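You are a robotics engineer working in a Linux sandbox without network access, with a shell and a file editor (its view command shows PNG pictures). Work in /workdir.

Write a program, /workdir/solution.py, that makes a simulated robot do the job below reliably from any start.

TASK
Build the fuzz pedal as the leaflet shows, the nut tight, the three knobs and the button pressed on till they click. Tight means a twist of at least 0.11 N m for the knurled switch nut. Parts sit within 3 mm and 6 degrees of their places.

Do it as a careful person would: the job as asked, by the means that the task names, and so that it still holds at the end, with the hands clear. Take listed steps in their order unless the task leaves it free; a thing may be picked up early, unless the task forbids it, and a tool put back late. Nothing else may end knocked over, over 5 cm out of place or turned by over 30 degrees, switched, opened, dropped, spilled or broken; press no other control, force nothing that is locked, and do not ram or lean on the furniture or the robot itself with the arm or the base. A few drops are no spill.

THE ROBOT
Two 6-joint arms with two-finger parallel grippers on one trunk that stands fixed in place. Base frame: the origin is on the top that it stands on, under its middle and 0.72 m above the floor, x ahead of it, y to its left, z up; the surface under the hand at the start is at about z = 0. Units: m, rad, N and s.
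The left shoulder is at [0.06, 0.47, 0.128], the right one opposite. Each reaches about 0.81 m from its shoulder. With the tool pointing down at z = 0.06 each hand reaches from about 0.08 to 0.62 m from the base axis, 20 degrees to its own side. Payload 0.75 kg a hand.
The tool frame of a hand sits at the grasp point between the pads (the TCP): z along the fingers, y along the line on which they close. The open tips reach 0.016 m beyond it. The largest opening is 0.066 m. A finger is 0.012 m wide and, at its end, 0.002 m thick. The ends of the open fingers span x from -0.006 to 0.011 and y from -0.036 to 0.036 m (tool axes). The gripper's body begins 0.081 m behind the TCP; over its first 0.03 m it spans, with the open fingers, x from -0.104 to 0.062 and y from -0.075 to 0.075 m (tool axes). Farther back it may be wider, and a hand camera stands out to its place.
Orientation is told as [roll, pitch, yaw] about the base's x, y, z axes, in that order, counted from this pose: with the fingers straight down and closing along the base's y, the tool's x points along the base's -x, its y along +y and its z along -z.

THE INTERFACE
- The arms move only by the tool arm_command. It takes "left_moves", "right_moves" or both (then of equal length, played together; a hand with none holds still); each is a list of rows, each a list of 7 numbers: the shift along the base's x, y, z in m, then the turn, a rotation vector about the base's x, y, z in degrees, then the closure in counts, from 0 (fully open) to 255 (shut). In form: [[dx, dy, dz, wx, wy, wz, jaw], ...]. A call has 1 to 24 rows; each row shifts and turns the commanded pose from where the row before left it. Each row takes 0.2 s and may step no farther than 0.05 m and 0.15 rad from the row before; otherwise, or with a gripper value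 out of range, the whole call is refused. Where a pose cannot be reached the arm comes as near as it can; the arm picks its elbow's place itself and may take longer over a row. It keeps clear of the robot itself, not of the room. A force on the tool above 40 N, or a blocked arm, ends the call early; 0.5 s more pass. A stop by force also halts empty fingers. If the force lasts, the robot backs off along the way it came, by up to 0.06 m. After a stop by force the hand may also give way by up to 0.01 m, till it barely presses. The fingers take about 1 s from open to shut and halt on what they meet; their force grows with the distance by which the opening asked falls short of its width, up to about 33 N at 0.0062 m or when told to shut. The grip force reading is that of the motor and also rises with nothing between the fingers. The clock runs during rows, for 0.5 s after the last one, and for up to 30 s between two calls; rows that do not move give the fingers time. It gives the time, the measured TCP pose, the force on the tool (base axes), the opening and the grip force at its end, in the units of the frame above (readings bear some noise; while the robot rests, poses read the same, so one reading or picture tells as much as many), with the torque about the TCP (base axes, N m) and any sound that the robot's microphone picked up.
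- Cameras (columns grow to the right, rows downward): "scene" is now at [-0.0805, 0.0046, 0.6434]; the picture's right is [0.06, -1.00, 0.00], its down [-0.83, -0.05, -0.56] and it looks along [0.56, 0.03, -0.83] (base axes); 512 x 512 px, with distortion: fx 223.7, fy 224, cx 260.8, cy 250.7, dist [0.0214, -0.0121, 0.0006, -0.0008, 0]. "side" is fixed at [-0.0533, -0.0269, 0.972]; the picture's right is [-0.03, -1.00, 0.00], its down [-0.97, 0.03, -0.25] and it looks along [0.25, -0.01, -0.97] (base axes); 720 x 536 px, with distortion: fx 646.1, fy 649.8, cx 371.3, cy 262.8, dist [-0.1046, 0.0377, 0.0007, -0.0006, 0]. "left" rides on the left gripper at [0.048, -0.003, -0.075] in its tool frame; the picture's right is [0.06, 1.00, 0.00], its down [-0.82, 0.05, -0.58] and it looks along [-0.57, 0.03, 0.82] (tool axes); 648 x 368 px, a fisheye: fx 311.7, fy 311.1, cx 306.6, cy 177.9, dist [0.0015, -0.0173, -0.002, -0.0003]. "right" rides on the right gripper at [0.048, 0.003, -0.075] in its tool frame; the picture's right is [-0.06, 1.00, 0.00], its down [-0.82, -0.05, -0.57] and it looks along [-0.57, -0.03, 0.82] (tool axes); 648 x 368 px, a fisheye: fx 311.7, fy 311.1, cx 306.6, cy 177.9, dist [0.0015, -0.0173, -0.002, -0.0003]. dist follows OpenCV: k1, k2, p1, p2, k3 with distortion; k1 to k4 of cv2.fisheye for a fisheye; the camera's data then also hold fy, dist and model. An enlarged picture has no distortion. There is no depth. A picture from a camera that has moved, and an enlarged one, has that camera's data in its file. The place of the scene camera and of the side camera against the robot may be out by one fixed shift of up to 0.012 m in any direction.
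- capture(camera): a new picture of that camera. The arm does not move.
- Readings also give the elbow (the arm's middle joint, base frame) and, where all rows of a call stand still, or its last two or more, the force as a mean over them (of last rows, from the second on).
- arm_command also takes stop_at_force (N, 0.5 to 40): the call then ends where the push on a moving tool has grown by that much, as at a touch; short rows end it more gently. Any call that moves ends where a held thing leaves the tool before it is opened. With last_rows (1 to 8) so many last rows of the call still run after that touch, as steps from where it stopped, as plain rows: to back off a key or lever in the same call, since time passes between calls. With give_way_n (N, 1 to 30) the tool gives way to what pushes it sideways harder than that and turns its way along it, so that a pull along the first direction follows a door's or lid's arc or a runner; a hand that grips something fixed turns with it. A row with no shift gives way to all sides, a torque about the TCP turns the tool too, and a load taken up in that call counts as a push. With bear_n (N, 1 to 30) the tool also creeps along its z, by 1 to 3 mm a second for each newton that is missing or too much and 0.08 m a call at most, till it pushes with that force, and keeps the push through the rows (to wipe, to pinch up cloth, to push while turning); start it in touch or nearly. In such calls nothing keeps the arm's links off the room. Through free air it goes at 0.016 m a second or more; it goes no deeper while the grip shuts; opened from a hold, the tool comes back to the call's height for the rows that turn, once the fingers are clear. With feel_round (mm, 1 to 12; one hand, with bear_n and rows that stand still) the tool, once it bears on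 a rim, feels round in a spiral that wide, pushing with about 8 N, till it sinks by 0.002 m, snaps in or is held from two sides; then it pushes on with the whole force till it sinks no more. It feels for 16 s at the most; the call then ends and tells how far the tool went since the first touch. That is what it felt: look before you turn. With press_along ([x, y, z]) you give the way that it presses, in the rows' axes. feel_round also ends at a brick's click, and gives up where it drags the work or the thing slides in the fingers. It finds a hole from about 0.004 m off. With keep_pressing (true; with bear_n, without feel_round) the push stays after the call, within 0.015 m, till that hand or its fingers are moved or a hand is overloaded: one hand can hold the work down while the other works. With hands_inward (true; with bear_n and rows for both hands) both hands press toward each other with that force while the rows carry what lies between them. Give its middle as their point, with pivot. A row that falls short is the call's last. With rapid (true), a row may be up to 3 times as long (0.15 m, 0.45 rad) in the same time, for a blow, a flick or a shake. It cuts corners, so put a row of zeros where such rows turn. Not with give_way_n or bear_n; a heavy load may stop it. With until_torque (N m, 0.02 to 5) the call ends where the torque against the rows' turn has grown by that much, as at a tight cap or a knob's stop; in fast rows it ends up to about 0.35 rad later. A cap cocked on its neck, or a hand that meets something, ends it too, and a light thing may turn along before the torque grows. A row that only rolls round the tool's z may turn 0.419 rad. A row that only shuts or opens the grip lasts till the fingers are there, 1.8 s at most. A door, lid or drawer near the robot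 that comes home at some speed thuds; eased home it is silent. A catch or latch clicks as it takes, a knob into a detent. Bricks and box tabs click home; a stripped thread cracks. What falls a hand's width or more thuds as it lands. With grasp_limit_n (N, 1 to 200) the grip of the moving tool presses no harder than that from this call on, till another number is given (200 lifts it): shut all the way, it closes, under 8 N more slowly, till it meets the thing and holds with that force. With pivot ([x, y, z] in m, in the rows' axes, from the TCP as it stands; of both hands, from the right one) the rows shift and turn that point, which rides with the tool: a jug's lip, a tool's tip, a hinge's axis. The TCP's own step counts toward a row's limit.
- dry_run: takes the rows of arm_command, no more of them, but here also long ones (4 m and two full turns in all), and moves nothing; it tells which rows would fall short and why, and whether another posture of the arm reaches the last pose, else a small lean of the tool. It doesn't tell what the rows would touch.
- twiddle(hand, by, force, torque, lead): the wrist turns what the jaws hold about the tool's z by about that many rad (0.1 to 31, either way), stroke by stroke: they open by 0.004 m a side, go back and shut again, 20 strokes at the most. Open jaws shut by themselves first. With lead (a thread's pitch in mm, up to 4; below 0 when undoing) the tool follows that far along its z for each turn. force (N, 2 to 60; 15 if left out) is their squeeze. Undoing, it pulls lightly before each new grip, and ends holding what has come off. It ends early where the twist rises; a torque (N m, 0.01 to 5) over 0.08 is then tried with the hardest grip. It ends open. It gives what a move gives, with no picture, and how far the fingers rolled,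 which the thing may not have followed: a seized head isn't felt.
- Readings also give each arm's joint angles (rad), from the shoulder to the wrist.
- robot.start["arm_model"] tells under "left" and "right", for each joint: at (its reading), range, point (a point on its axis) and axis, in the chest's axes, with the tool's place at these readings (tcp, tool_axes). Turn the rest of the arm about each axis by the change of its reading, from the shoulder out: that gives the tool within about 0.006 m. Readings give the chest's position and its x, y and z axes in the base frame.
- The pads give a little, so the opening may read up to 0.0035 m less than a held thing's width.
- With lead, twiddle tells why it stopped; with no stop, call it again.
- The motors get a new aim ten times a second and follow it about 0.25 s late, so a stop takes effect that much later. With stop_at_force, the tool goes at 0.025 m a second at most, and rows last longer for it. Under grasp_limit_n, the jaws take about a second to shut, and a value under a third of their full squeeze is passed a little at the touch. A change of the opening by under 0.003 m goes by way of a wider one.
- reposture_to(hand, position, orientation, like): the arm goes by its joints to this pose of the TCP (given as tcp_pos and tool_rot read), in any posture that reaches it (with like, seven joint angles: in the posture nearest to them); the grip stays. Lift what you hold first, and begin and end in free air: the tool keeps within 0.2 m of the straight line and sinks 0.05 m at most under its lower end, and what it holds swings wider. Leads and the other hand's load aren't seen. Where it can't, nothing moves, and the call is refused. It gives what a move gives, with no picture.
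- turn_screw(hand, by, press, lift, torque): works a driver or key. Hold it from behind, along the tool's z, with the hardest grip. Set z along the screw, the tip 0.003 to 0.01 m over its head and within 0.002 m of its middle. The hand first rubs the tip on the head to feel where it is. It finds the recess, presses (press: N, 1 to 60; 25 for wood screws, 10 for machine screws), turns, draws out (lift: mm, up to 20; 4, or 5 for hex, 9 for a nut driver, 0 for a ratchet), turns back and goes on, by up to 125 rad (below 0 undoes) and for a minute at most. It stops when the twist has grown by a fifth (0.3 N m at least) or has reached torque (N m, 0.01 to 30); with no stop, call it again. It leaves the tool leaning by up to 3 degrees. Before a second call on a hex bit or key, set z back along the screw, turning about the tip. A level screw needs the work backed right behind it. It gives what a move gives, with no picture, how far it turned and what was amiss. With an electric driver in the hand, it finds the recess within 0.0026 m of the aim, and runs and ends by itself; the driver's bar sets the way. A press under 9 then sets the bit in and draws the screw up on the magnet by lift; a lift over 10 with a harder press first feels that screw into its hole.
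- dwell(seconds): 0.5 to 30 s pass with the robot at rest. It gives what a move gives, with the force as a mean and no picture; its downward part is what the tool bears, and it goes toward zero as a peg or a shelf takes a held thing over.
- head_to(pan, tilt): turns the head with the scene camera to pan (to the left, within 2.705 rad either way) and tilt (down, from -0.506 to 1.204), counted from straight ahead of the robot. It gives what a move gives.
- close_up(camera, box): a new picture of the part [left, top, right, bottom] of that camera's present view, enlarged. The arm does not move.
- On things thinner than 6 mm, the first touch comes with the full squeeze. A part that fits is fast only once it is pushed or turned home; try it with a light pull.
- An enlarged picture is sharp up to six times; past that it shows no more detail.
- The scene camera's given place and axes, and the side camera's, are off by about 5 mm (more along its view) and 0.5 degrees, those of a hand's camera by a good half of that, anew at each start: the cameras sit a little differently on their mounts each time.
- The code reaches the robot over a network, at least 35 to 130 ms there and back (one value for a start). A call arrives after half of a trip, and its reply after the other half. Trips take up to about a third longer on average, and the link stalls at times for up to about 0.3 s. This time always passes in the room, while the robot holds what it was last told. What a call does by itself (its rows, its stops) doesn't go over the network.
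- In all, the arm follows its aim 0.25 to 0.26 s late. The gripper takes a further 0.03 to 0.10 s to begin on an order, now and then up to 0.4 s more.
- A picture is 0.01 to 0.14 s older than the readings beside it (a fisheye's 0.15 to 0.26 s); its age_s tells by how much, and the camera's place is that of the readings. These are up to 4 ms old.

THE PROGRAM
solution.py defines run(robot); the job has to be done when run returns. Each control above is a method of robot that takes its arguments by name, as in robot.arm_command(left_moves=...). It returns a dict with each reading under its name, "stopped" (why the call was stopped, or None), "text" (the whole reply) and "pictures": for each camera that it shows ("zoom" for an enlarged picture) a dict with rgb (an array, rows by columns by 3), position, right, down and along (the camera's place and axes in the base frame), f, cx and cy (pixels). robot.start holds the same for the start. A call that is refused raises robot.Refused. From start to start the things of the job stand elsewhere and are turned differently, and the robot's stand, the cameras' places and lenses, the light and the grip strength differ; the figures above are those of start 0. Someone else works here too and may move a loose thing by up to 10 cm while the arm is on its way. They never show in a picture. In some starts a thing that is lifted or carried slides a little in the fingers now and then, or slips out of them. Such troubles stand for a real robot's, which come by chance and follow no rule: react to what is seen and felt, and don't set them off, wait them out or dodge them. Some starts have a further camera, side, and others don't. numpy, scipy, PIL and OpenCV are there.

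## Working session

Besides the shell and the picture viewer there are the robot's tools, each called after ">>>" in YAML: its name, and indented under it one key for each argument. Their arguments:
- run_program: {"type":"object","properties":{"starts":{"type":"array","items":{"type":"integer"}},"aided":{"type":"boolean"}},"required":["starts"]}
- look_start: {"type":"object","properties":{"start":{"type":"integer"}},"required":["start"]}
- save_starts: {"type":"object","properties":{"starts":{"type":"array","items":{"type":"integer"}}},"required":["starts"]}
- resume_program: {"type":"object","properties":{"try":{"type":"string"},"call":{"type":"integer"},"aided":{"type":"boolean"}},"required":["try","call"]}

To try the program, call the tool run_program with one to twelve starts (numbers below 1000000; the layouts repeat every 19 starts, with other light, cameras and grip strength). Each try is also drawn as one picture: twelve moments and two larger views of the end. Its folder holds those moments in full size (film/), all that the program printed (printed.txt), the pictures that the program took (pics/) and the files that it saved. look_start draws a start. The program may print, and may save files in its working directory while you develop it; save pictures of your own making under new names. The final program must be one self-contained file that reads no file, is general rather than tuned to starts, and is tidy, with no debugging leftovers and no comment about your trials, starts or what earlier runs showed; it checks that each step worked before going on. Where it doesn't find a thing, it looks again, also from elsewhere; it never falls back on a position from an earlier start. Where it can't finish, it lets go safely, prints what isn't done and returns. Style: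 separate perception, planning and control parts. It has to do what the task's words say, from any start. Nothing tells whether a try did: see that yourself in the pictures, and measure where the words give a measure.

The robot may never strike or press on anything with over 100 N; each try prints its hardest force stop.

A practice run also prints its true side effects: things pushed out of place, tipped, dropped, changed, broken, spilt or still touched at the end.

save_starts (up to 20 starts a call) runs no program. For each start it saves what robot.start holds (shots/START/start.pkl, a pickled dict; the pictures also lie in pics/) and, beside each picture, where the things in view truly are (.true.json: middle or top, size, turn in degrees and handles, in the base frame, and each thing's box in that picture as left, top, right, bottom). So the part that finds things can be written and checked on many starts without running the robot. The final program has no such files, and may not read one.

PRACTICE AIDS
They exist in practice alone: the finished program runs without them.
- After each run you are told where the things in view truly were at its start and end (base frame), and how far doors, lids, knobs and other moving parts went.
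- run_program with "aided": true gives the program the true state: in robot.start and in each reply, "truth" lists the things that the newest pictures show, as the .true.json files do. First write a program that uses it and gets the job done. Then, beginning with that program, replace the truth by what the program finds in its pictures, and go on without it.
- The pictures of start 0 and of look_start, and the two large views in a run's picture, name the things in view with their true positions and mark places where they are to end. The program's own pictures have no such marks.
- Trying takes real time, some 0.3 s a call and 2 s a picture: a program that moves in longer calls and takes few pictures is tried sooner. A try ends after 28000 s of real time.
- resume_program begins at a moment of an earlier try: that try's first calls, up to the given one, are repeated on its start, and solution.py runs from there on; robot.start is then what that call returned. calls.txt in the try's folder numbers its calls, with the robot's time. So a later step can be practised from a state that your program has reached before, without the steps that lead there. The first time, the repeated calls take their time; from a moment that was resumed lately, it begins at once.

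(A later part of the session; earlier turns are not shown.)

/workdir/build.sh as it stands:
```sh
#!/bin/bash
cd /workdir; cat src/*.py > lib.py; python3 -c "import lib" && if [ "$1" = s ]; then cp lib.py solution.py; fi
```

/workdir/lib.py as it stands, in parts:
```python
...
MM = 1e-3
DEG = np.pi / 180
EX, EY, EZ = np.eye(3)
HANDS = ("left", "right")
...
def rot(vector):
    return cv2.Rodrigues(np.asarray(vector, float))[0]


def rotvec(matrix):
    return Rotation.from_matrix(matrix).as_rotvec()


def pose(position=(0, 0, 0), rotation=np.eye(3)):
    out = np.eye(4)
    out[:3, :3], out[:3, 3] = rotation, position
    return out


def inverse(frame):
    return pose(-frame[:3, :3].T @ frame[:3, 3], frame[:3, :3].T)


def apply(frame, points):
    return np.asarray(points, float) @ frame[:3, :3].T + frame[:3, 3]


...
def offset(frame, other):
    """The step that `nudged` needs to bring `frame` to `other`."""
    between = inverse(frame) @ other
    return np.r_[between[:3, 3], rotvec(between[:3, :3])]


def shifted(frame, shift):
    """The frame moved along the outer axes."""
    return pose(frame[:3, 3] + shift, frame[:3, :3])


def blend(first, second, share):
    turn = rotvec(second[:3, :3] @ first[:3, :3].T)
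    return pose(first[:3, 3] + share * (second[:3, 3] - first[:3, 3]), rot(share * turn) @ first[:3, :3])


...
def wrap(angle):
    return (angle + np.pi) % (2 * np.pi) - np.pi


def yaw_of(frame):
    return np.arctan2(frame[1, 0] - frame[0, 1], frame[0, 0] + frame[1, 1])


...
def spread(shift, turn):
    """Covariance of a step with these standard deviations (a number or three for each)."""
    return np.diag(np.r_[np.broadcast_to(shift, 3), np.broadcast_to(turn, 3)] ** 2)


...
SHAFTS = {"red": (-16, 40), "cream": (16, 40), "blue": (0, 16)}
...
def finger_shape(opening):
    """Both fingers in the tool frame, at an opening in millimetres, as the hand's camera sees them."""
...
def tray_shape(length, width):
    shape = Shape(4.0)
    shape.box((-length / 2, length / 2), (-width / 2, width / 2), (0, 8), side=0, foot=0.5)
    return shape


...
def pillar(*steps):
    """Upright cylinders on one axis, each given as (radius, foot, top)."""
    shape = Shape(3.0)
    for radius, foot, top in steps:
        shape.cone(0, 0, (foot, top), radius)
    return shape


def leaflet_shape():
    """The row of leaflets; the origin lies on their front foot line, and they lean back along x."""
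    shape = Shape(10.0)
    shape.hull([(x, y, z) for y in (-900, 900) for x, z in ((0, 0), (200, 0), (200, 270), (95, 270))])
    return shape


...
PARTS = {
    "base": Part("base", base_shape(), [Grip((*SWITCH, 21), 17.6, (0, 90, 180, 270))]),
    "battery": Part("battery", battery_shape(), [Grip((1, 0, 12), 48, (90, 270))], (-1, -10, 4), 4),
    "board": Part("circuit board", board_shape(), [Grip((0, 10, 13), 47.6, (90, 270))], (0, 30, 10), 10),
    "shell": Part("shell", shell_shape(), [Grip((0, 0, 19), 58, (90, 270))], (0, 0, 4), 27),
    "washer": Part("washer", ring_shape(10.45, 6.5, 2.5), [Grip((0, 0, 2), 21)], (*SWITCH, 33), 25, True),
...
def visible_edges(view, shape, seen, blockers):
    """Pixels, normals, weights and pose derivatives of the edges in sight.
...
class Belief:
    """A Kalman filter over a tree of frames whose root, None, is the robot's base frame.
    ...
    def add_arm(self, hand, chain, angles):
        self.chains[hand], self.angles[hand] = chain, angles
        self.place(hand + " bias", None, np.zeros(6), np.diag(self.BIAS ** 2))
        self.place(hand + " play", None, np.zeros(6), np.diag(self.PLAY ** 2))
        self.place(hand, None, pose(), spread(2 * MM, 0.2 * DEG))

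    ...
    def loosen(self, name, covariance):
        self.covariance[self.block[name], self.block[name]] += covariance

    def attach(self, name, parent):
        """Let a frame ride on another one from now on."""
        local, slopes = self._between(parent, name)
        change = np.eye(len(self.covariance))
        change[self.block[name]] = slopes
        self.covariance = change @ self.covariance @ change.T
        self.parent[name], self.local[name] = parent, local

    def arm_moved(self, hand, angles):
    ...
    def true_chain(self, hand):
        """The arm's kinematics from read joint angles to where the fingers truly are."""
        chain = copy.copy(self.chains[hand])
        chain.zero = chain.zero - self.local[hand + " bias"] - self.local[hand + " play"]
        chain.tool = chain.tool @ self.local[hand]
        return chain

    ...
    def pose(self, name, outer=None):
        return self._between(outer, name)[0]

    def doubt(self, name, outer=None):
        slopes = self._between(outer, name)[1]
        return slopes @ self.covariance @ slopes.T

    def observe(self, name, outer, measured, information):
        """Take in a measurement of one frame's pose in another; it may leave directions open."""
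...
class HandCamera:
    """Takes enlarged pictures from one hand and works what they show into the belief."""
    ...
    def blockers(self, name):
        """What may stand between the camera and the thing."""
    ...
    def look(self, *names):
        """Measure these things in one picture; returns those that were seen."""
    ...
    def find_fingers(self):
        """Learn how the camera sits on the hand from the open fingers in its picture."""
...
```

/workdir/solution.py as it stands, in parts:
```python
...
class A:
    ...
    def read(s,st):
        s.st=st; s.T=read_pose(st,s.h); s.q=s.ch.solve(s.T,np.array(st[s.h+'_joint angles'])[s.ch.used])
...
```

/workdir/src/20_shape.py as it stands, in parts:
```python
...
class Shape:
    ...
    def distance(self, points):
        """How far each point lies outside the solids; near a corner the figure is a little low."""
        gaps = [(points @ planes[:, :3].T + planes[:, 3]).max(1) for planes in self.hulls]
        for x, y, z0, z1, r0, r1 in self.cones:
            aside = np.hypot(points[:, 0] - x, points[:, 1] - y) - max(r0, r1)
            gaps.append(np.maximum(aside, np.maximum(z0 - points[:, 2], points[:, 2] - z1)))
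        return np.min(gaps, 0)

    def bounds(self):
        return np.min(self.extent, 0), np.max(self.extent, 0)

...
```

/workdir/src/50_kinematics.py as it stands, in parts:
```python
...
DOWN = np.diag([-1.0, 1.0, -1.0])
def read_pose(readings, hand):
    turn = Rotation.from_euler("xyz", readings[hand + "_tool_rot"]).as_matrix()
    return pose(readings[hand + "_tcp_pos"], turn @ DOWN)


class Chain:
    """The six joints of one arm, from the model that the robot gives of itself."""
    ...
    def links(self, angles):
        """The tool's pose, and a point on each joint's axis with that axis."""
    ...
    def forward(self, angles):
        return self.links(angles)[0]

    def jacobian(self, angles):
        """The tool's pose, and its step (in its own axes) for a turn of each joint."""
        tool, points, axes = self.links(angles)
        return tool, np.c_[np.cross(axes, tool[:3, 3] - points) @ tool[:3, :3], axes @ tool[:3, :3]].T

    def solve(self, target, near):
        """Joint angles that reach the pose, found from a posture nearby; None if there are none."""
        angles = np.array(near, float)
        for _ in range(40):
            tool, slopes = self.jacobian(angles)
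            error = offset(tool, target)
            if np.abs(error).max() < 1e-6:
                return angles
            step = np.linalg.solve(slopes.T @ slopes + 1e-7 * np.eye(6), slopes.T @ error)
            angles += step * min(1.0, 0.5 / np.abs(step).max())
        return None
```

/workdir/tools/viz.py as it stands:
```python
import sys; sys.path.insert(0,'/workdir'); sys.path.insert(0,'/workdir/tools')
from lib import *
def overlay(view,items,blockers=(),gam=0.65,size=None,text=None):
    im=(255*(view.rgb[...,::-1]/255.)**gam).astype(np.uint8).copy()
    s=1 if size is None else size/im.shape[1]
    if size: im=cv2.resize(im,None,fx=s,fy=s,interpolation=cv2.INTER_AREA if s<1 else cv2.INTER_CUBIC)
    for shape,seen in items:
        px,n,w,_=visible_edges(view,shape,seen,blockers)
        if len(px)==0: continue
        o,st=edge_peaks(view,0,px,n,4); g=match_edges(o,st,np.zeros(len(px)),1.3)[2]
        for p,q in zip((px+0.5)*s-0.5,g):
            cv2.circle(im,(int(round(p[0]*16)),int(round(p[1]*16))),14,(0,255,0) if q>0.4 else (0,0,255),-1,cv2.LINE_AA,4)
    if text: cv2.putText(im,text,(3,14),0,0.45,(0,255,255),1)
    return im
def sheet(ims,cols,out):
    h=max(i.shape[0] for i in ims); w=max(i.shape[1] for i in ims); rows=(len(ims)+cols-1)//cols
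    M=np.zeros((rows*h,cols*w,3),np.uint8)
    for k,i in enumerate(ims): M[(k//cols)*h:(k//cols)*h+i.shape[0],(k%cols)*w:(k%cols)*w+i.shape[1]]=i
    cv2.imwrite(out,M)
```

View /workdir/v/a.png

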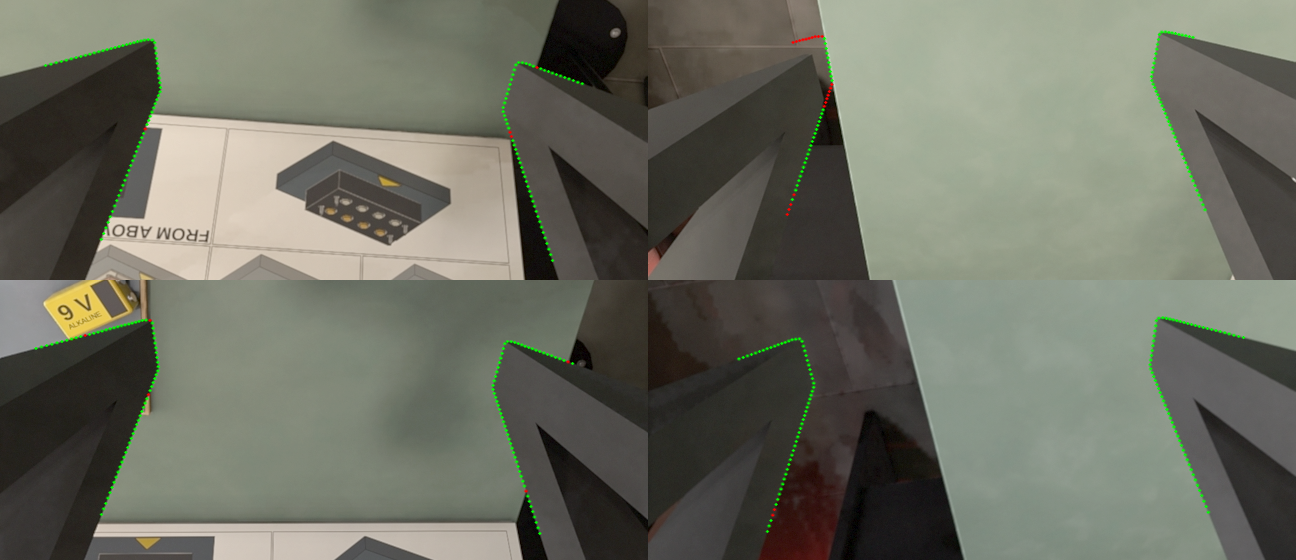

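```bash
cd /workdir && python3 - <<'EOF'
p='src/50_kinematics.py'; s=open(p).read()
s=s.replace('''            angles += step * min(1.0, 0.5 / np.abs(step).max())
        return None
''','''            angles += step * min(1.0, 0.5 / np.abs(step).max())
        return None

    def posture(self, target):
        """Joint angles for the pose with the elbow up and every joint well in range, or None."""
        wrist = target[:3, 3] - 0.2 * target[:3, 2] - self.points[1]
        if np.linalg.norm(wrist) > 0.6:
            return None
        near = np.array([self.axes[0, 2] * np.arctan2(wrist[1], wrist[0]), 0.2, 1.6, 0.0, 1.3, 0.0])
        tool, slopes = self.jacobian(near)
        near[5] = np.sign(slopes[5, 5]) * yaw_of(inverse(tool) @ target)
        angles = self.solve(target, near)
        if angles is None:
            return None
        angles[5] = wrap(angles[5])
        fits = np.all((angles > self.low + 0.15) & (angles < self.high - 0.15))
        return angles if fits and angles[2] > 0.55 and angles[4] > 0.25 else None

    def line(self, start, end, spacing=0.02):
        """Postures that take the tool straight from one to the other, the last joint turning evenly."""
        first, last = (self.forward(np.r_[angles[:5], 0]) for angles in (start, end))
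        count = 1 + int(max(np.linalg.norm(last[:3, 3] - first[:3, 3]) / spacing, np.abs(end - start).max() / 0.25))
        postures, near = [], np.r_[start[:5], 0]
        for share in np.arange(1, count + 1) / count:
            near = self.solve(blend(first, last, share), near)
            if near is None or np.any((near < self.low) | (near > self.high)):
                return None
            postures.append(near + (0, 0, 0, 0, 0, start[5] + share * (end[5] - start[5])))
        return postures
''')
open(p,'w').write(s)
EOF
cat > src/55_room.py <<'EOF'
# ======================================================================================
# Planning: clearance and routes
# ======================================================================================

FULL_OPENING = 66.0     # mm
HAND_BALLS = np.array([(48, 0, -75, 17), (-72, 0, -118, 38), (0, 0, -135, 42), (0, 0, -170, 42), (0, 0, -205, 45)]
                      + [(0, y, -98, 32) for y in (-52, -26, 0, 26, 52)]) * MM


@functools.lru_cache(maxsize=64)
def hand_balls(opening):
    """Balls (x, y, z, radius) in the tool frame that stand for the hand at an opening in millimetres."""
    fingers = [(x * (5 + 0.35 * up), side * (opening / 2 + out), 16 - up, 0)
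               for up in (0, 3, 6, 10, 14, 19, 25, 32, 40, 50, 60, 72) for side in (-1, 1)
               for x in (-1, -0.5, 0, 0.5, 1) for out in (0.1 * up, min(1.5 + 0.35 * up, 22))]
    return np.vstack([np.array(fingers) * MM, HAND_BALLS])


def load_balls(shape, in_tool):
    """Points on the box round a carried part, in the tool frame."""
    low, high = shape.bounds()
    grid = [np.linspace(a, b, 2 + int((b - a) / 0.015)) for a, b in zip(low, high)]
    points = apply(in_tool, list(itertools.product(*grid)))
    return np.c_[points, np.zeros(len(points))]


class Room:
    """The things that stand about, as they are now believed to stand."""

    def __init__(self, belief, without=()):
        self.things = []
        for name, shape in belief.shapes.items():
            if name not in (*HANDS, *without) and belief.parent[name] not in HANDS:
                frame, (low, high) = belief.pose(name), shape.bounds()
                self.things.append((shape, inverse(frame), apply(frame, shape.middle()), np.linalg.norm(high - low) / 2))

    def gap(self, frame, balls, most=0.03):
        """The least distance between the things and these balls, given in a frame."""
        points, gap = apply(frame, balls[:, :3]), most
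        for shape, back, middle, radius in self.things:
            near = np.linalg.norm(points - middle, axis=1) - balls[:, 3] < radius + gap
            if near.any():
                gap = min(gap, (shape.distance(apply(back, points[near])) - balls[near, 3]).min())
        return gap

    def arm_gap(self, chain, angles, balls):
        """The clearance of hand and forearm; the fingertips may come down to the table."""
        tool, points, _ = chain.links(angles)
        forearm = np.c_[np.linspace(points[4], points[2], 8), np.full(8, 0.045)]
        over_table = apply(tool, balls[:, :3])[:, 2] - balls[:, 3]
        over_table[balls[:, 2] > 0] += 4 * MM
        return min(self.gap(tool, balls), self.gap(pose(), forearm), over_table.min())


def ready_pose(hand, x=0.22, y=0.24, z=0.13):
    """The tool pointing down on the hand's own side, with the camera facing the middle of the table."""
    side = 1 if hand == "left" else -1
    return pose((x, side * y, z), rot(-side * 45 * DEG * EZ) @ DOWN)


def route(room, chain, hand, start, end, balls):
    """The lowest and straightest way between two postures that keeps clear, or the best there is."""
    ends = [chain.forward(angles) for angles in (start, end)]
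    wanted = min(0.015, *(room.arm_gap(chain, angles, balls) - 0.001 for angles in (start, end)))
    top, best = max(frame[2, 3] for frame in ends), (-np.inf, None)
    for detour, rise in itertools.product((None, (0.2, 0.2), (0.22, 0.05)), (None, 0.0, 0.025, 0.05, 0.09)):
        stops = [start, end]
        if rise is not None:
            stops[1:1] = [chain.solve(shifted(frame, (top + rise - frame[2, 3]) * EZ), angles)
                          for frame, angles in zip(ends, (start, end))]
        if detour is not None:
            middle = chain.posture(ready_pose(hand, *detour, max(top + (rise or 0), 0.09)))
            stops.insert(len(stops) // 2, None if middle is None else np.r_[middle[:5], (start[5] + end[5]) / 2])
        if any(stop is None for stop in stops):
            continue
        legs = [chain.line(a, b) for a, b in zip(stops, stops[1:])]
        if all(leg is not None for leg in legs):
            postures = sum(legs, [])
            gap = min(room.arm_gap(chain, angles, balls) for angles in postures)
            if gap >= wanted:
                return postures
            best = max(best, (gap, postures), key=lambda entry: entry[0])
    return best[1] if best[0] > min(wanted, 0.0) - 0.002 else None


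EOF
cat > src/60_grasps.py <<'EOF'
# ======================================================================================
# Planning: grasps and places
# ======================================================================================

PAD = 11 * MM           # from the TCP to the middle of the pads
LEANS = (0, 10, -10, 20, -20, 30, -30, 40, -40)


@dataclass
class Grasp:
    hand: str
    tool: np.ndarray        # the tool's pose in the part's frame
    width: float            # of the part between the pads (mm)
    opening: float          # of the fingers on the way in (mm)
    goal: np.ndarray        # the pose in which the part is to be set down
    cost: float


def backed(tool, distance):
    return tool @ pose((0, 0, -distance))


def gripping_pose(grip, turn, lean):
    return backed(pose(np.array(grip.centre) * MM, rot(turn * DEG * EZ) @ DOWN @ rot(lean * DEG * EY)), PAD)


def stance_cost(room, chain, tool, opening, lift):
    """How awkward it is to stand at this tool pose and to leave it by `lift`; inf where it cannot be."""
    angles, raised = chain.posture(tool), chain.posture(shifted(tool, lift))
    if angles is None or raised is None or abs(angles[5] - raised[5]) > 1:
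        return np.inf
    gap = min(room.arm_gap(chain, posture, hand_balls(opening)) for posture in (angles, (angles + raised) / 2, raised))
    if gap < 1.0 * MM:
        return np.inf
    lean = np.arccos(np.clip(-tool[2, 2], -1, 1))
    return ((lean / (20 * DEG)) ** 2 + (max(1.25 - raised[2], 0) / 0.3) ** 2 + (max(6 * MM - gap, 0) / (2.5 * MM)) ** 2
            + 0.1 * angles[5] ** 2 + 10 * max(abs(angles[5]) - 2.5, 0))


def choose_grasp(belief, name, goals, hands=HANDS):
    """The handiest grasp that both takes the part from where it lies and sets it at one of the goals."""
    part, lying, room = PARTS[name], belief.pose(name), Room(belief, [name])
    best = None
    for lean, hand, grip in itertools.product(LEANS, hands, part.grips):
        if best is not None and best.cost < (lean / 20) ** 2:
            break
        chain = belief.true_chain(hand)
        for turn in grip.turns:
            in_part = gripping_pose(grip, turn, lean)
            tool = lying @ in_part
            if chain.posture(tool) is None:
                continue
            openings = [min(grip.width + spare, FULL_OPENING) for spare in (14, 8)]
            cost, opening = min((stance_cost(room, chain, tool, opening, -0.05 * tool[:3, 2]) + extra, opening)
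                                for opening, extra in zip(openings, (0.0, 1.0)))
            for extra, goal in goals(in_part):
                if cost + extra < (np.inf if best is None else best.cost):
                    total = cost + extra + stance_cost(room, chain, goal @ in_part, grip.width + 5, 0.06 * EZ)
                    if total < (np.inf if best is None else best.cost):
                        best = Grasp(hand, in_part, grip.width, opening, goal, total)
    return best


def seat_of(name):
    return pose(np.array(PARTS[name].seat) * MM)


def spun(frame, turns):
    return [frame @ pose(rotation=rot(turn * DEG * EZ)) for turn in turns]


EOF
cat > src/70_arm.py <<'EOF'
# ======================================================================================
# Control: one arm
# ======================================================================================

class Trouble(Exception):
    """A step did not go as planned."""


class Arm:
    """Moves one hand to poses of the belief, allowing for the friction in its joints."""

    FRICTION = np.array([3, 13, 4.5, 3.5, 4, 4]) * 1e-3     # by how much a turning joint trails its aim
    SMALLEST = np.array([0.5, 1.5, 1.2, 1.2, 1.5, 1.2]) * 1e-3

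    def __init__(self, robot, belief, hand):
        self.robot, self.belief, self.hand = robot, belief, hand
        self.chain = Chain(robot.start, hand)
        belief.add_arm(hand, self.chain, self.read_angles(robot.start))
        self.camera = HandCamera(robot, belief, hand)
        self.aim, self.sag = self.angles.copy(), np.zeros(6)
        self.opening = FULL_OPENING
        self.note(robot.start)

    @property
    def angles(self):
        return self.belief.angles[self.hand]

    @property
    def tool(self):
        return self.belief.pose(self.hand)

    @property
    def load(self):
        return next((name for name in PARTS if self.belief.parent.get(name) == self.hand), None)

    def read_angles(self, reply):
        rough = np.array(reply[self.hand + "_joint angles"])[self.chain.used]
        fine = self.chain.solve(read_pose(reply, self.hand), rough)
        return fine if fine is not None and np.abs(fine - rough).max() < 0.02 else rough

    def note(self, reply):
        self.reply, self.width = reply, reply[self.hand + "_gripper_width"] / MM
        self.force = np.array(reply[self.hand + "_force"])
        self.belief.shapes[self.hand] = finger_shape(FULL_OPENING if self.width > 65.3 else round(self.width, 1))
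        self.belief.arm_moved(self.hand, self.read_angles(reply))

    def send(self, aims, still=0, **options):
        """One call through these aims for the joints; returns why it was stopped, if it was."""
        jaw = float(np.clip(255 * (1 - self.opening / FULL_OPENING), 0, 255))
        frames = [self.chain.forward(angles) for angles in (self.aim, *aims)]
        rows = [[*(b[:3, 3] - a[:3, 3]).tolist(), *(rotvec(b[:3, :3] @ a[:3, :3].T) / DEG).tolist(), jaw]
                for a, b in zip(frames, frames[1:])] + [[0.0] * 6 + [jaw]] * still
        self.note(self.robot.arm_command(**{self.hand + "_moves": rows}, **options))
        if self.reply["stopped"] or "bear_n" in options:
            self.aim = self.angles.copy()
        elif len(aims):
            self.aim = aims[-1]
            self.sag = np.clip(self.sag, self.aim - self.angles - self.FRICTION, self.aim - self.angles + self.FRICTION)
        return self.reply["stopped"]

    def follow(self, postures, speed=0.2, still=0, **options):
        """Go through the postures, starting and stopping gently; returns why it was stopped, if it was."""
        path = np.array([self.angles, *postures])
        last_way = path[-1] - path[max(len(path) - 3, 0)]
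        first_lead = self.aim - self.angles
        last_lead = np.where(np.abs(last_way) > self.SMALLEST, self.sag + self.FRICTION * np.sign(last_way), first_lead)
        path = path + first_lead + np.linspace(0, 1, len(path))[:, None] * (last_lead - first_lead)
        frames = [self.chain.forward(angles) for angles in path]
        steps = np.array([offset(a, b) for a, b in zip(frames, frames[1:])])
        rows = np.maximum(np.linalg.norm(steps[:, :3], axis=1) / (0.2 * speed), np.linalg.norm(steps[:, 3:], axis=1) / 0.135)
        along = np.r_[0, np.cumsum(rows + 1e-9)]
        calls = int(np.ceil(along[-1] / 20))
        for call in range(calls):
            count = int(np.ceil(along[-1] / calls)) + 2 * (along[-1] > 1)
            pace = np.minimum(1, np.minimum(np.arange(1, count + 1), np.arange(count, 0, -1)) / 3 + 0.2)
            marks = (call + np.cumsum(pace) / pace.sum()) * along[-1] / calls
            aims = np.array([np.interp(marks, along, joint) for joint in path.T]).T
            if self.send(aims, still * (call == calls - 1), **options):
                return self.reply["stopped"]
        return None

    def balls(self):
        balls = hand_balls(round(self.width))
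        if self.load is None:
            return balls
        return np.vstack([balls, load_balls(self.belief.shapes[self.load], self.belief.pose(self.load, self.hand))])

    def travel(self, target):
        """Go to a tool pose through free air."""
        chain = self.belief.true_chain(self.hand)
        end = chain.posture(target)
        postures = None if end is None else route(Room(self.belief), chain, self.hand, self.angles, end, self.balls())
        if postures is None:
            raise Trouble(f"the {self.hand} hand has no free way")
        if self.follow(postures, still=1):
            raise Trouble(f"the {self.hand} hand was stopped on its way: {self.reply['stopped']}")

    def glide(self, target, speed=0.06, **options):
        """Go straight to a tool pose nearby; returns why it was stopped, if it was."""
        chain = self.belief.true_chain(self.hand)
        end = chain.solve(target, self.angles)
        postures = None if end is None else chain.line(self.angles, end)
        if postures is None:
            raise Trouble(f"the {self.hand} hand cannot reach")
        return self.follow(postures, speed, **options)

    def miss(self, target):
        """How far the pads are off the target: across, in height, and in angle."""
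        error = apply(self.tool, PAD * EZ) - apply(target, PAD * EZ)
        return np.hypot(*error[:2]), error[2], np.linalg.norm(offset(self.tool, target)[3:])

    def settle(self, target, across=1.0 * MM, height=2.0 * MM, angle=1.0 * DEG, tries=8):
        """Correct the tool's pose till it is this near the target; the demand eases with each try."""
        for attempt in range(tries):
            if np.all(np.abs(self.miss(target)) < np.array([across, height, angle]) * (1 + 0.08 * attempt)):
                return
            if self.glide(target, still=1):
                raise Trouble(f"the {self.hand} hand was stopped: {self.reply['stopped']}")

    def set_jaws(self, opening, **options):
        self.opening = opening
        self.send([], still=1, **options)


EOF
./build.sh
```

```text
(no output)
```

```bash
cd /workdir && cat > src/80_steps.py <<'EOF'
# ======================================================================================
# Control: the steps of the job
# ======================================================================================

class Lost(Trouble):
    """A part is not where it was believed to be."""


class Job:
    def __init__(self, robot):
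        self.robot, self.belief = robot, Belief()
        self.arms = {hand: Arm(robot, self.belief, hand) for hand in HANDS}
        self.active = None
        exact = spread(0.1 * MM, 0.01 * DEG)
        fixtures = {"post": (pillar((48, 0, 30), (40, 30, 700)), (0, 0, 0))}
        for hand, arm in self.arms.items():
            fixtures[hand + " foot"] = pillar((115, 0, 20), (80, 20, 190)), arm.chain.points[0] * (1, 1, 0)
        for name, (shape, place) in fixtures.items():
            self.belief.shapes[name] = shape
            self.belief.place(name, None, pose(place), exact)

    def park(self, arm):
        side = 1 if arm.hand == "left" else -1
        arm.travel(pose((0.27, side * 0.44, 0.2), DOWN))

    def use(self, hand):
        if self.active not in (None, hand):
            self.park(self.arms[self.active])
        self.active = hand
        return self.arms[hand]

    def fitted(self):
        return [name for name in PARTS if self.belief.parent.get(name) == "base"]

    def landmarks(self):
        """The parts of the pedal that are in sight from above."""
        fitted = self.fitted()
        return ["shell", "board", "base"] if "shell" in fitted else ["base"]

    def lies_flat(self, name, height=0.0):
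        frame = self.belief.pose(name)
        flat = pose((*frame[:2, 3], height), rot(yaw_of(frame) * EZ))
        self.belief.observe(name, None, flat, np.diag(np.array([0, 0, 1 / (0.4 * MM), 1 / (0.2 * DEG), 1 / (0.2 * DEG), 0]) ** 2))

    def pick(self, name, goals):
        belief = self.belief
        grasp = choose_grasp(belief, name, goals)
        if grasp is None:
            raise Trouble(f"no grasp for the {PARTS[name].label}")
        arm = self.use(grasp.hand)
        arm.opening = grasp.opening
        arm.travel(backed(belief.pose(name) @ grasp.tool, 0.075))
        if not arm.camera.look(name):
            raise Lost(name)
        grasp = choose_grasp(belief, name, goals, [arm.hand])
        arm.opening = grasp.opening
        clear = belief.shapes[name].bounds()[1][2] - grasp.tool[2, 3] + 0.016 + 0.008
        arm.travel(backed(belief.pose(name) @ grasp.tool, clear + 0.01))
        if not arm.camera.look(name):
            raise Lost(name)
        arm.settle(backed(belief.pose(name) @ grasp.tool, clear), 1.2 * MM, 4 * MM, 1.5 * DEG)
        arm.glide(backed(belief.pose(name) @ grasp.tool, 0.002), still=1)
        arm.camera.look(name)
        arm.settle(belief.pose(name) @ grasp.tool, 1.0 * MM, 1.3 * MM, 1.2 * DEG)
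        arm.set_jaws(0)
        if abs(arm.width - grasp.width + 1) > 3.5:
            raise Trouble(f"the {PARTS[name].label} is not between the fingers")
        belief.attach(name, arm.hand)
        belief.loosen(name, spread(1.0 * MM, 3 * DEG))
        arm.glide(shifted(arm.tool, 0.04 * EZ), 0.08, still=1)
        if not arm.camera.look(name):
            raise Lost(name)
        return arm, grasp

    def holding_at(self, arm, frame, height=0.0):
        """The tool pose that holds the carried part this high over a pose."""
        return shifted(frame, height * EZ) @ inverse(self.belief.pose(arm.load, arm.hand))

    def release(self, arm, parent=None, rise=0.05):
        name = arm.load
        arm.set_jaws(min(arm.width + 7, FULL_OPENING))
        self.belief.attach(name, parent)
        self.belief.loosen(name, spread(1.0 * MM, 2 * DEG))
        arm.glide(backed(arm.tool, rise), 0.08, still=1)

    def seat(self, arm, grasp):
        """Where the carried part belongs; a round part keeps the turn that was planned."""
        name = arm.load
        frame = self.belief.pose("base") @ seat_of(name)
        if name in SHAFTS:
            frame = self.belief.pose("board") @ inverse(seat_of("board")) @ seat_of(name)
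        if PARTS[name].round:
            frame = frame @ pose(rotation=rot(yaw_of(inverse(frame) @ grasp.goal) * EZ))
        return frame

    def line_up(self, arm, grasp):
        name = arm.load
        entry = PARTS[name].entry * MM
        aside = shifted(self.seat(arm, grasp), max(entry + 0.02, 0.07 - PARTS[name].seat[2] * MM) * EZ)
        if name == "shell":
            aside = shifted(aside, 0.0 * EZ - 0.075 * (grasp.goal @ grasp.tool)[:3, 0])
        arm.travel(self.holding_at(arm, aside))
        arm.camera.look(name, *self.landmarks())
        if name == "shell":
            arm.glide(self.holding_at(arm, self.seat(arm, grasp), 0.064), 0.1)
        arm.glide(self.holding_at(arm, self.seat(arm, grasp), entry + 0.006), still=1)
        arm.camera.look(name, *self.landmarks())
        arm.settle(self.holding_at(arm, self.seat(arm, grasp), entry + 0.003), 0.7 * MM, 2 * MM, 0.8 * DEG)

    def goals_for(self, name):
        seat = self.belief.pose("base") @ seat_of(name)
        turns = range(0, 360, 20) if PARTS[name].round else (0,)
        return lambda in_part: [(0.0, goal) for goal in spun(seat, turns)]


EOF
cat > tools/harness.py <<'EOF'
"""Dev-only: logging, overlays, checkpoints."""
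import sys, os, pickle, time, traceback; sys.path.insert(0,'/workdir'); sys.path.insert(0,'/workdir/tools')
import lib
from lib import *
from viz import overlay
np.set_printoptions(linewidth=200,suppress=True,precision=2)
TRUE={'base':'pedal base','battery':'block battery','board':'circuit board','shell':'pedal shell','washer':'nylon washer','nut':'knurled switch nut','button':'footswitch button','red':'red pedal knob','cream':'cream pedal knob','blue':'blue pedal knob'}
LOG=open('log.txt','w'); os.makedirs('ov',exist_ok=True)
def log(*a): print(f'[{P.n}]',*a,file=LOG,flush=True)
class Proxy:
    n=0; truth={}; t=0
    def bind(s,robot): s.r=robot; s.start=robot.start; s.Refused=robot.Refused; s.note(robot.start); return s
    def note(s,r):
        s.t=r.get('t',s.t)
        for t in r.get('truth') or []:
            if isinstance(t,dict): s.truth[t['name']]=t
    def __getattr__(s,k):
        if k.startswith('__') or k in('r','start','Refused'): raise AttributeError(k)
        def call(**kw):
            r=getattr(s.r,k)(**kw); s.n+=1; s.note(r)
            if k not in('close_up','capture'):
                h=kw.get('hand') or ('left' if 'left_moves' in kw else 'right'); rows=kw.get(h+'_moves')
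                o={a:b for a,b in kw.items() if not a.endswith('moves')}
                extra=[l for l in r['text'].split('\n') if l.strip() and not l.startswith(('t:','left_','right_','chest','head pan'))]
                log(f"t={r['t']:.0f}",k if k!='arm_command' else '',h[0],len(rows or ()),(np.sum(rows,0)[:3]*1000).round(1) if rows else '',o or '','p',(np.array(r[h+'_tcp_pos'])*1000).round(1),'F',r[h+'_force'],'Tz',r[h+'_torque'][2],'w',round(r[h+'_gripper_width']*1000,1),r[h+'_finger_force'],r['stopped'] or '',' | '.join(extra)[:400])
            return r
        return call
    def __reduce__(s): return (getP,())
P=Proxy()
def getP(): return P
def mmdeg(e): return np.r_[e[:3]/MM,e[3:]/DEG].round(1)
_fit=HandCamera.fit; _look=HandCamera.look; ITEMS=[]
def fit(self,view,name,*a,**k):
    t=time.time(); prior=self.belief.pose(name,self.name); sd=np.sqrt(np.diag(self.belief.doubt(name,self.name))); bl=self.blockers(name); f=_fit(self,view,name,*a,**k)
    log('   fit',name,f'{f.score:.2f} {f.support:.0f}','innov',mmdeg(offset(prior,f.seen)),'sd',mmdeg(sd),f'{time.time()-t:.1f}s')
    if ITEMS and ITEMS[0][0] is not view: ITEMS.clear()
    ITEMS.append((view,self.belief.shapes[name],f.seen,bl,f'{name} {f.score:.2f}'))
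    cv2.imwrite(f'ov/{P.n:03d}.jpg',overlay(view,[i[1:4] for i in ITEMS],text=f'{P.n} '+' '.join(i[4] for i in ITEMS)))
    return f
HandCamera.fit=fit
_cg=lib.choose_grasp
def cg(belief,name,*a,**k):
    t=time.time(); g=_cg(belief,name,*a,**k)
    log('   grasp',name,None if g is None else (g.hand,f'cost {g.cost:.1f} open {g.opening:.0f} z-axis in part',g.tool[:3,2].round(2),'cam side',(belief.pose(name)@g.tool)[:2,0].round(1),(g.goal@g.tool)[:2,0].round(1)),f'{time.time()-t:.1f}s'); return g
lib.choose_grasp=cg
def checkpoint(job,tag,extra=None):
    st=P.start; P.start=None
    pickle.dump((job,extra,P.n),open(f'cp_{tag}.pkl','wb')); P.start=st; log('== checkpoint',tag); print('cp',tag,P.n)
def restore(run,tag):
    job,extra,P.n=pickle.load(open(f'/workdir/runs/{run}/cp_{tag}.pkl','rb')); return job,extra
def true_pose(name):
    t=P.truth[TRUE[name]]; T=pose(t['centre'],rot(EZ*t['yaw']*DEG)); return T@pose([-.001*(name=='battery'),0,-t['size'][2]/2]),t['tilt']
def fake_survey(job,names=None):
    P.head_to(pan=0.0,tilt=1.1); P.capture(camera='scene'); B=job.belief; rng=np.random.default_rng(0)
    for n in names or PARTS:
        if TRUE[n] not in P.truth: print('no truth',n); continue
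        T,tilt=true_pose(n); B.shapes[n]=PARTS[n].shape; B.place(n,None,T,spread(3*MM,np.array([1+tilt,1+tilt,3])*DEG))
    if names: return
    ex=spread(.1*MM,.01*DEG)
    for n,k,sh in(('knob tray','knob board',tray_shape(170,130)),('case tray','case board',tray_shape(200,180))):
        t=P.truth[k]; B.shapes[n]=sh; B.place(n,None,pose([*t['centre'][:2],0],rot(EZ*t['yaw']*DEG)),ex)
    B.shapes['mic']=pillar((33,215,350),(28,350,470)); B.place('mic',None,pose([*P.truth['boom microphone']['centre'][:2],0]),ex)
    B.shapes['leaflets']=leaflet_shape(); B.place('leaflets',None,pose([P.truth['pedal leaflet']['centre'][0]-.1,0,0]),ex)
def rel(job,n):
    B=job.belief; return mmdeg(offset(B.pose('base')@seat_of(n),B.pose(n)))
def true_rel(n):
    return mmdeg(offset(true_pose('base')[0]@seat_of(n),true_pose(n)[0])),true_pose(n)[1]
def calib(job):
    B=job.belief
    for h in HANDS: log('   calib',h,'bias',(B.local[h+' bias']*1000).round(),'flange',mmdeg(offset(pose(),B.local[h])),'sd',mmdeg(np.sqrt(np.diag(B.covariance[B.block[h],B.block[h]]))),'cam',(B.local[h+' camera'][:3,3]*1000).round(1))
EOF
python3 - <<'EOF'
p='/workdir/tools/viz.py'; s=open(p).read()
s=s.replace("""    for shape,seen in items:
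        px,n,w,_=visible_edges(view,shape,seen,blockers)""","""    for shape,seen,*bl in items:
        px,n,w,_=visible_edges(view,shape,seen,bl[0] if bl else blockers)""")
open(p,'w').write(s)
EOF
cat > solution.py <<'EOF'
import sys; sys.path.insert(0,'/workdir/tools')
from harness import *
def insert(job,name):
    arm,grasp=job.pick(name,job.goals_for(name)); checkpoint(job,name+'_held',(arm.hand,grasp))
    job.line_up(arm,grasp); log('lined up',rel(job,name)); checkpoint(job,name+'_lined',(arm.hand,grasp))
    arm.glide(job.holding_at(arm,job.seat(arm,grasp),-0.002),0.02,still=1); log('down',rel(job,name))
    job.belief.loosen('base',spread(np.array([1,1,0])*MM,np.array([0,0,1])*DEG)); job.belief.loosen(name,spread(.7*MM,2*DEG))
    arm.camera.look(name,*job.landmarks()); log('looked',rel(job,name),true_rel(name))
    job.release(arm,'base'); arm.camera.look(name,*job.landmarks()); log('released',rel(job,name),true_rel(name)); calib(job)
    checkpoint(job,name)
def run(robot):
    job=Job(P.bind(robot)); fake_survey(job); job.lies_flat('base')
    for h in HANDS:
        arm=job.arms[h]; job.park(arm)
    for h in HANDS:
        arm=job.use(h); arm.travel(ready_pose(h,.22,.1,.12)); log('fingers',arm.camera.find_fingers()); arm.camera.look('base')
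    fake_survey(job,['base']); job.lies_flat('base'); checkpoint(job,'start')
    for name in('battery','board','shell'): insert(job,name)
EOF
./build.sh; python3 - <<'EOF'
import json
for s in range(19):
    t={x['name']:x for x in json.load(open(f'/workdir/shots/{s}/pics/000_scene.true.json'))['things']}
    print(s,*[(n.split()[-1][:4],[int(v*100) for v in t[n]['centre'][:2]],t[n]['tilt']) for n in ('pedal base','block battery','circuit board','pedal shell','knurled switch nut') if n in t])
EOF
```

```text
0 ('base', [17, -2], 0) ('batt', [26, 12], 23) ('boar', [12, 11], 14) ('shel', [8, 25], 5) ('nut', [36, -6], 0)
1 ('base', [19, 11], 0) ('batt', [31, 34], 0) ('boar', [31, 16], 12) ('shel', [42, 20], 8) ('nut', [25, -17], 0)
2 ('base', [13, -2], 0) ('batt', [24, 39], 0) ('boar', [31, 19], 12) ('shel', [17, 8], 0) ('nut', [32, 8], 0)
3 ('base', [13, -3], 0) ('batt', [30, 32], 0) ('boar', [22, 9], 0) ('shel', [38, 18], 0) ('nut', [30, 1], 0)
4 ('base', [21, 2], 0) ('batt', [22, 13], 15) ('boar', [37, 33], 0) ('shel', [42, 1], 0) ('nut', [22, -18], 0)
5 ('base', [15, 6], 0) ('batt', [15, 26], 14) ('boar', [30, 43], 0) ('shel', [35, 17], 0) ('nut', [23, -30], 0)
6 ('base', [32, 6], 0) ('batt', [13, 6], 0) ('boar', [30, 20], 0) ('shel', [29, 36], 0) ('nut', [46, 8], 0)
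7 ('base', [17, 5], 0) ('batt', [8, 13], 0) ('boar', [40, 8], 0) ('shel', [38, 37], 9) ('nut', [34, 0], 0)
8 ('base', [31, 5], 0) ('batt', [10, 9], 0) ('boar', [19, 10], 0) ('shel', [27, 26], 0) ('nut', [22, 1], 0)
9 ('base', [26, 5], 0) ('batt', [29, 27], 0) ('boar', [42, 7], 0) ('shel', [42, 22], 9) ('nut', [42, -9], 0)
10 ('base', [31, 9], 0) ('batt', [19, 12], 0) ('boar', [45, 23], 12) ('shel', [29, 37], 0) ('nut', [14, 0], 0)
11 ('base', [38, -11], 0) ('batt', [37, 0], 0) ('boar', [21, 5], 0) ('shel', [26, 38], 8) ('nut', [19, -31], 0)
12 ('base', [9, 10], 0) ('batt', [31, -2], 0) ('boar', [16, 0], 0) ('shel', [31, 33], 6) ('nut', [16, -27], 0)
13 ('base', [38, -10], 0) ('batt', [9, 3], 0) ('boar', [33, 19], 0) ('shel', [20, 36], 0) ('nut', [30, 7], 0)
14 ('base', [14, 1], 0) ('batt', [35, 14], 0) ('boar', [32, -6], 0) ('shel', [13, 20], 0) ('nut', [29, -21], 0)
15 ('base', [34, -3], 0) ('batt', [17, -10], 0) ('boar', [25, -18], 18) ('shel', [42, 20], 6) ('nut', [32, -34], 0)
16 ('base', [43, -3], 0) ('batt', [26, 6], 0) ('boar', [18, 25], 8) ('shel', [37, 38], 0) ('nut', [26, 12], 0)
17 ('base', [15, -3], 0) ('batt', [29, -10], 0) ('boar', [28, 9], 11) ('shel', [11, 24], 8) ('nut', [23, 2], 0)
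18 ('base', [34, -4], 0) ('batt', [39, 8], 0) ('boar', [37, 18], 10) ('shel', [30, 28], 8) ('nut', [18, -13], 26)
```

>>> run_program:
  starts: [7]
  aided: true

```text
start 7: the program ran to its end; ended at 129 s after 89 calls; force stops 0; side effects: none; picture: runs/010_start7/film.png
truly, at the start (base frame, m): pedal base middle [0.178, 0.052, 0.029], turned 90.0 degrees; block battery middle [0.088, 0.135, 0.009], turned -50.0 degrees; circuit board middle [0.408, 0.085, 0.017], turned -43.0 degrees; pedal shell middle [0.386, 0.374, 0.022], turned 46.0 degrees; nylon washer middle [0.26, -0.07, 0.017], turned -90.0 degrees; knurled switch nut middle [0.348, 0.004, 0.004], turned -123.0 degrees; footswitch button middle [0.363, -0.078, 0.011], turned 101.0 degrees; blue pedal knob middle [0.202, -0.136, 0.008], turned 125.0 degrees; red pedal knob middle [0.212, 0.119, 0.008], turned -166.0 degrees; cream pedal knob middle [0.297, -0.262, 0.008], turned 99.0 degrees; boom microphone middle [0.48, -0.12, 0.287], turned 90.0 degrees; knob board middle [0.29, -0.125, 0.008], turned -90.0 degrees; case board middle [0.345, 0.278, 0.008], turned -110.0 degrees; pedal leaflet middle [0.604, 0.03, 0.133], turned -90.0 degrees; pickup leaflet middle [0.604, 0.455, 0.133], turned -90.0 degrees
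truly, at the end (base frame, m): pedal base middle [0.178, 0.054, 0.029], turned 90.0 degrees; block battery middle [0.187, 0.056, 0.014], turned 90.0 degrees; circuit board middle [0.148, 0.055, 0.028], turned 88.0 degrees; pedal shell middle [0.178, 0.054, 0.019], turned 89.0 degrees; nylon washer middle [0.26, -0.07, 0.017], turned -90.0 degrees; knurled switch nut middle [0.348, 0.004, 0.004], turned -123.0 degrees; footswitch button middle [0.363, -0.078, 0.011], turned 101.0 degrees; blue pedal knob middle [0.202, -0.136, 0.008], turned 125.0 degrees; red pedal knob middle [0.212, 0.119, 0.008], turned -166.0 degrees; cream pedal knob middle [0.297, -0.262, 0.008], turned 99.0 degrees; knob board middle [0.29, -0.125, 0.008], turned -90.0 degrees; case board middle [0.345, 0.278, 0.008], turned -110.0 degrees; boom microphone middle [0.48, -0.12, 0.287], turned 90.0 degrees; pedal leaflet middle [0.604, 0.03, 0.133], turned -90.0 degrees
cp start 13
cp battery_held 30
cp battery_lined 35
cp battery 40
cp board_held 55
cp board_lined 60
cp board 65
cp shell_held 77
cp shell_lined 84
cp shell 89
```

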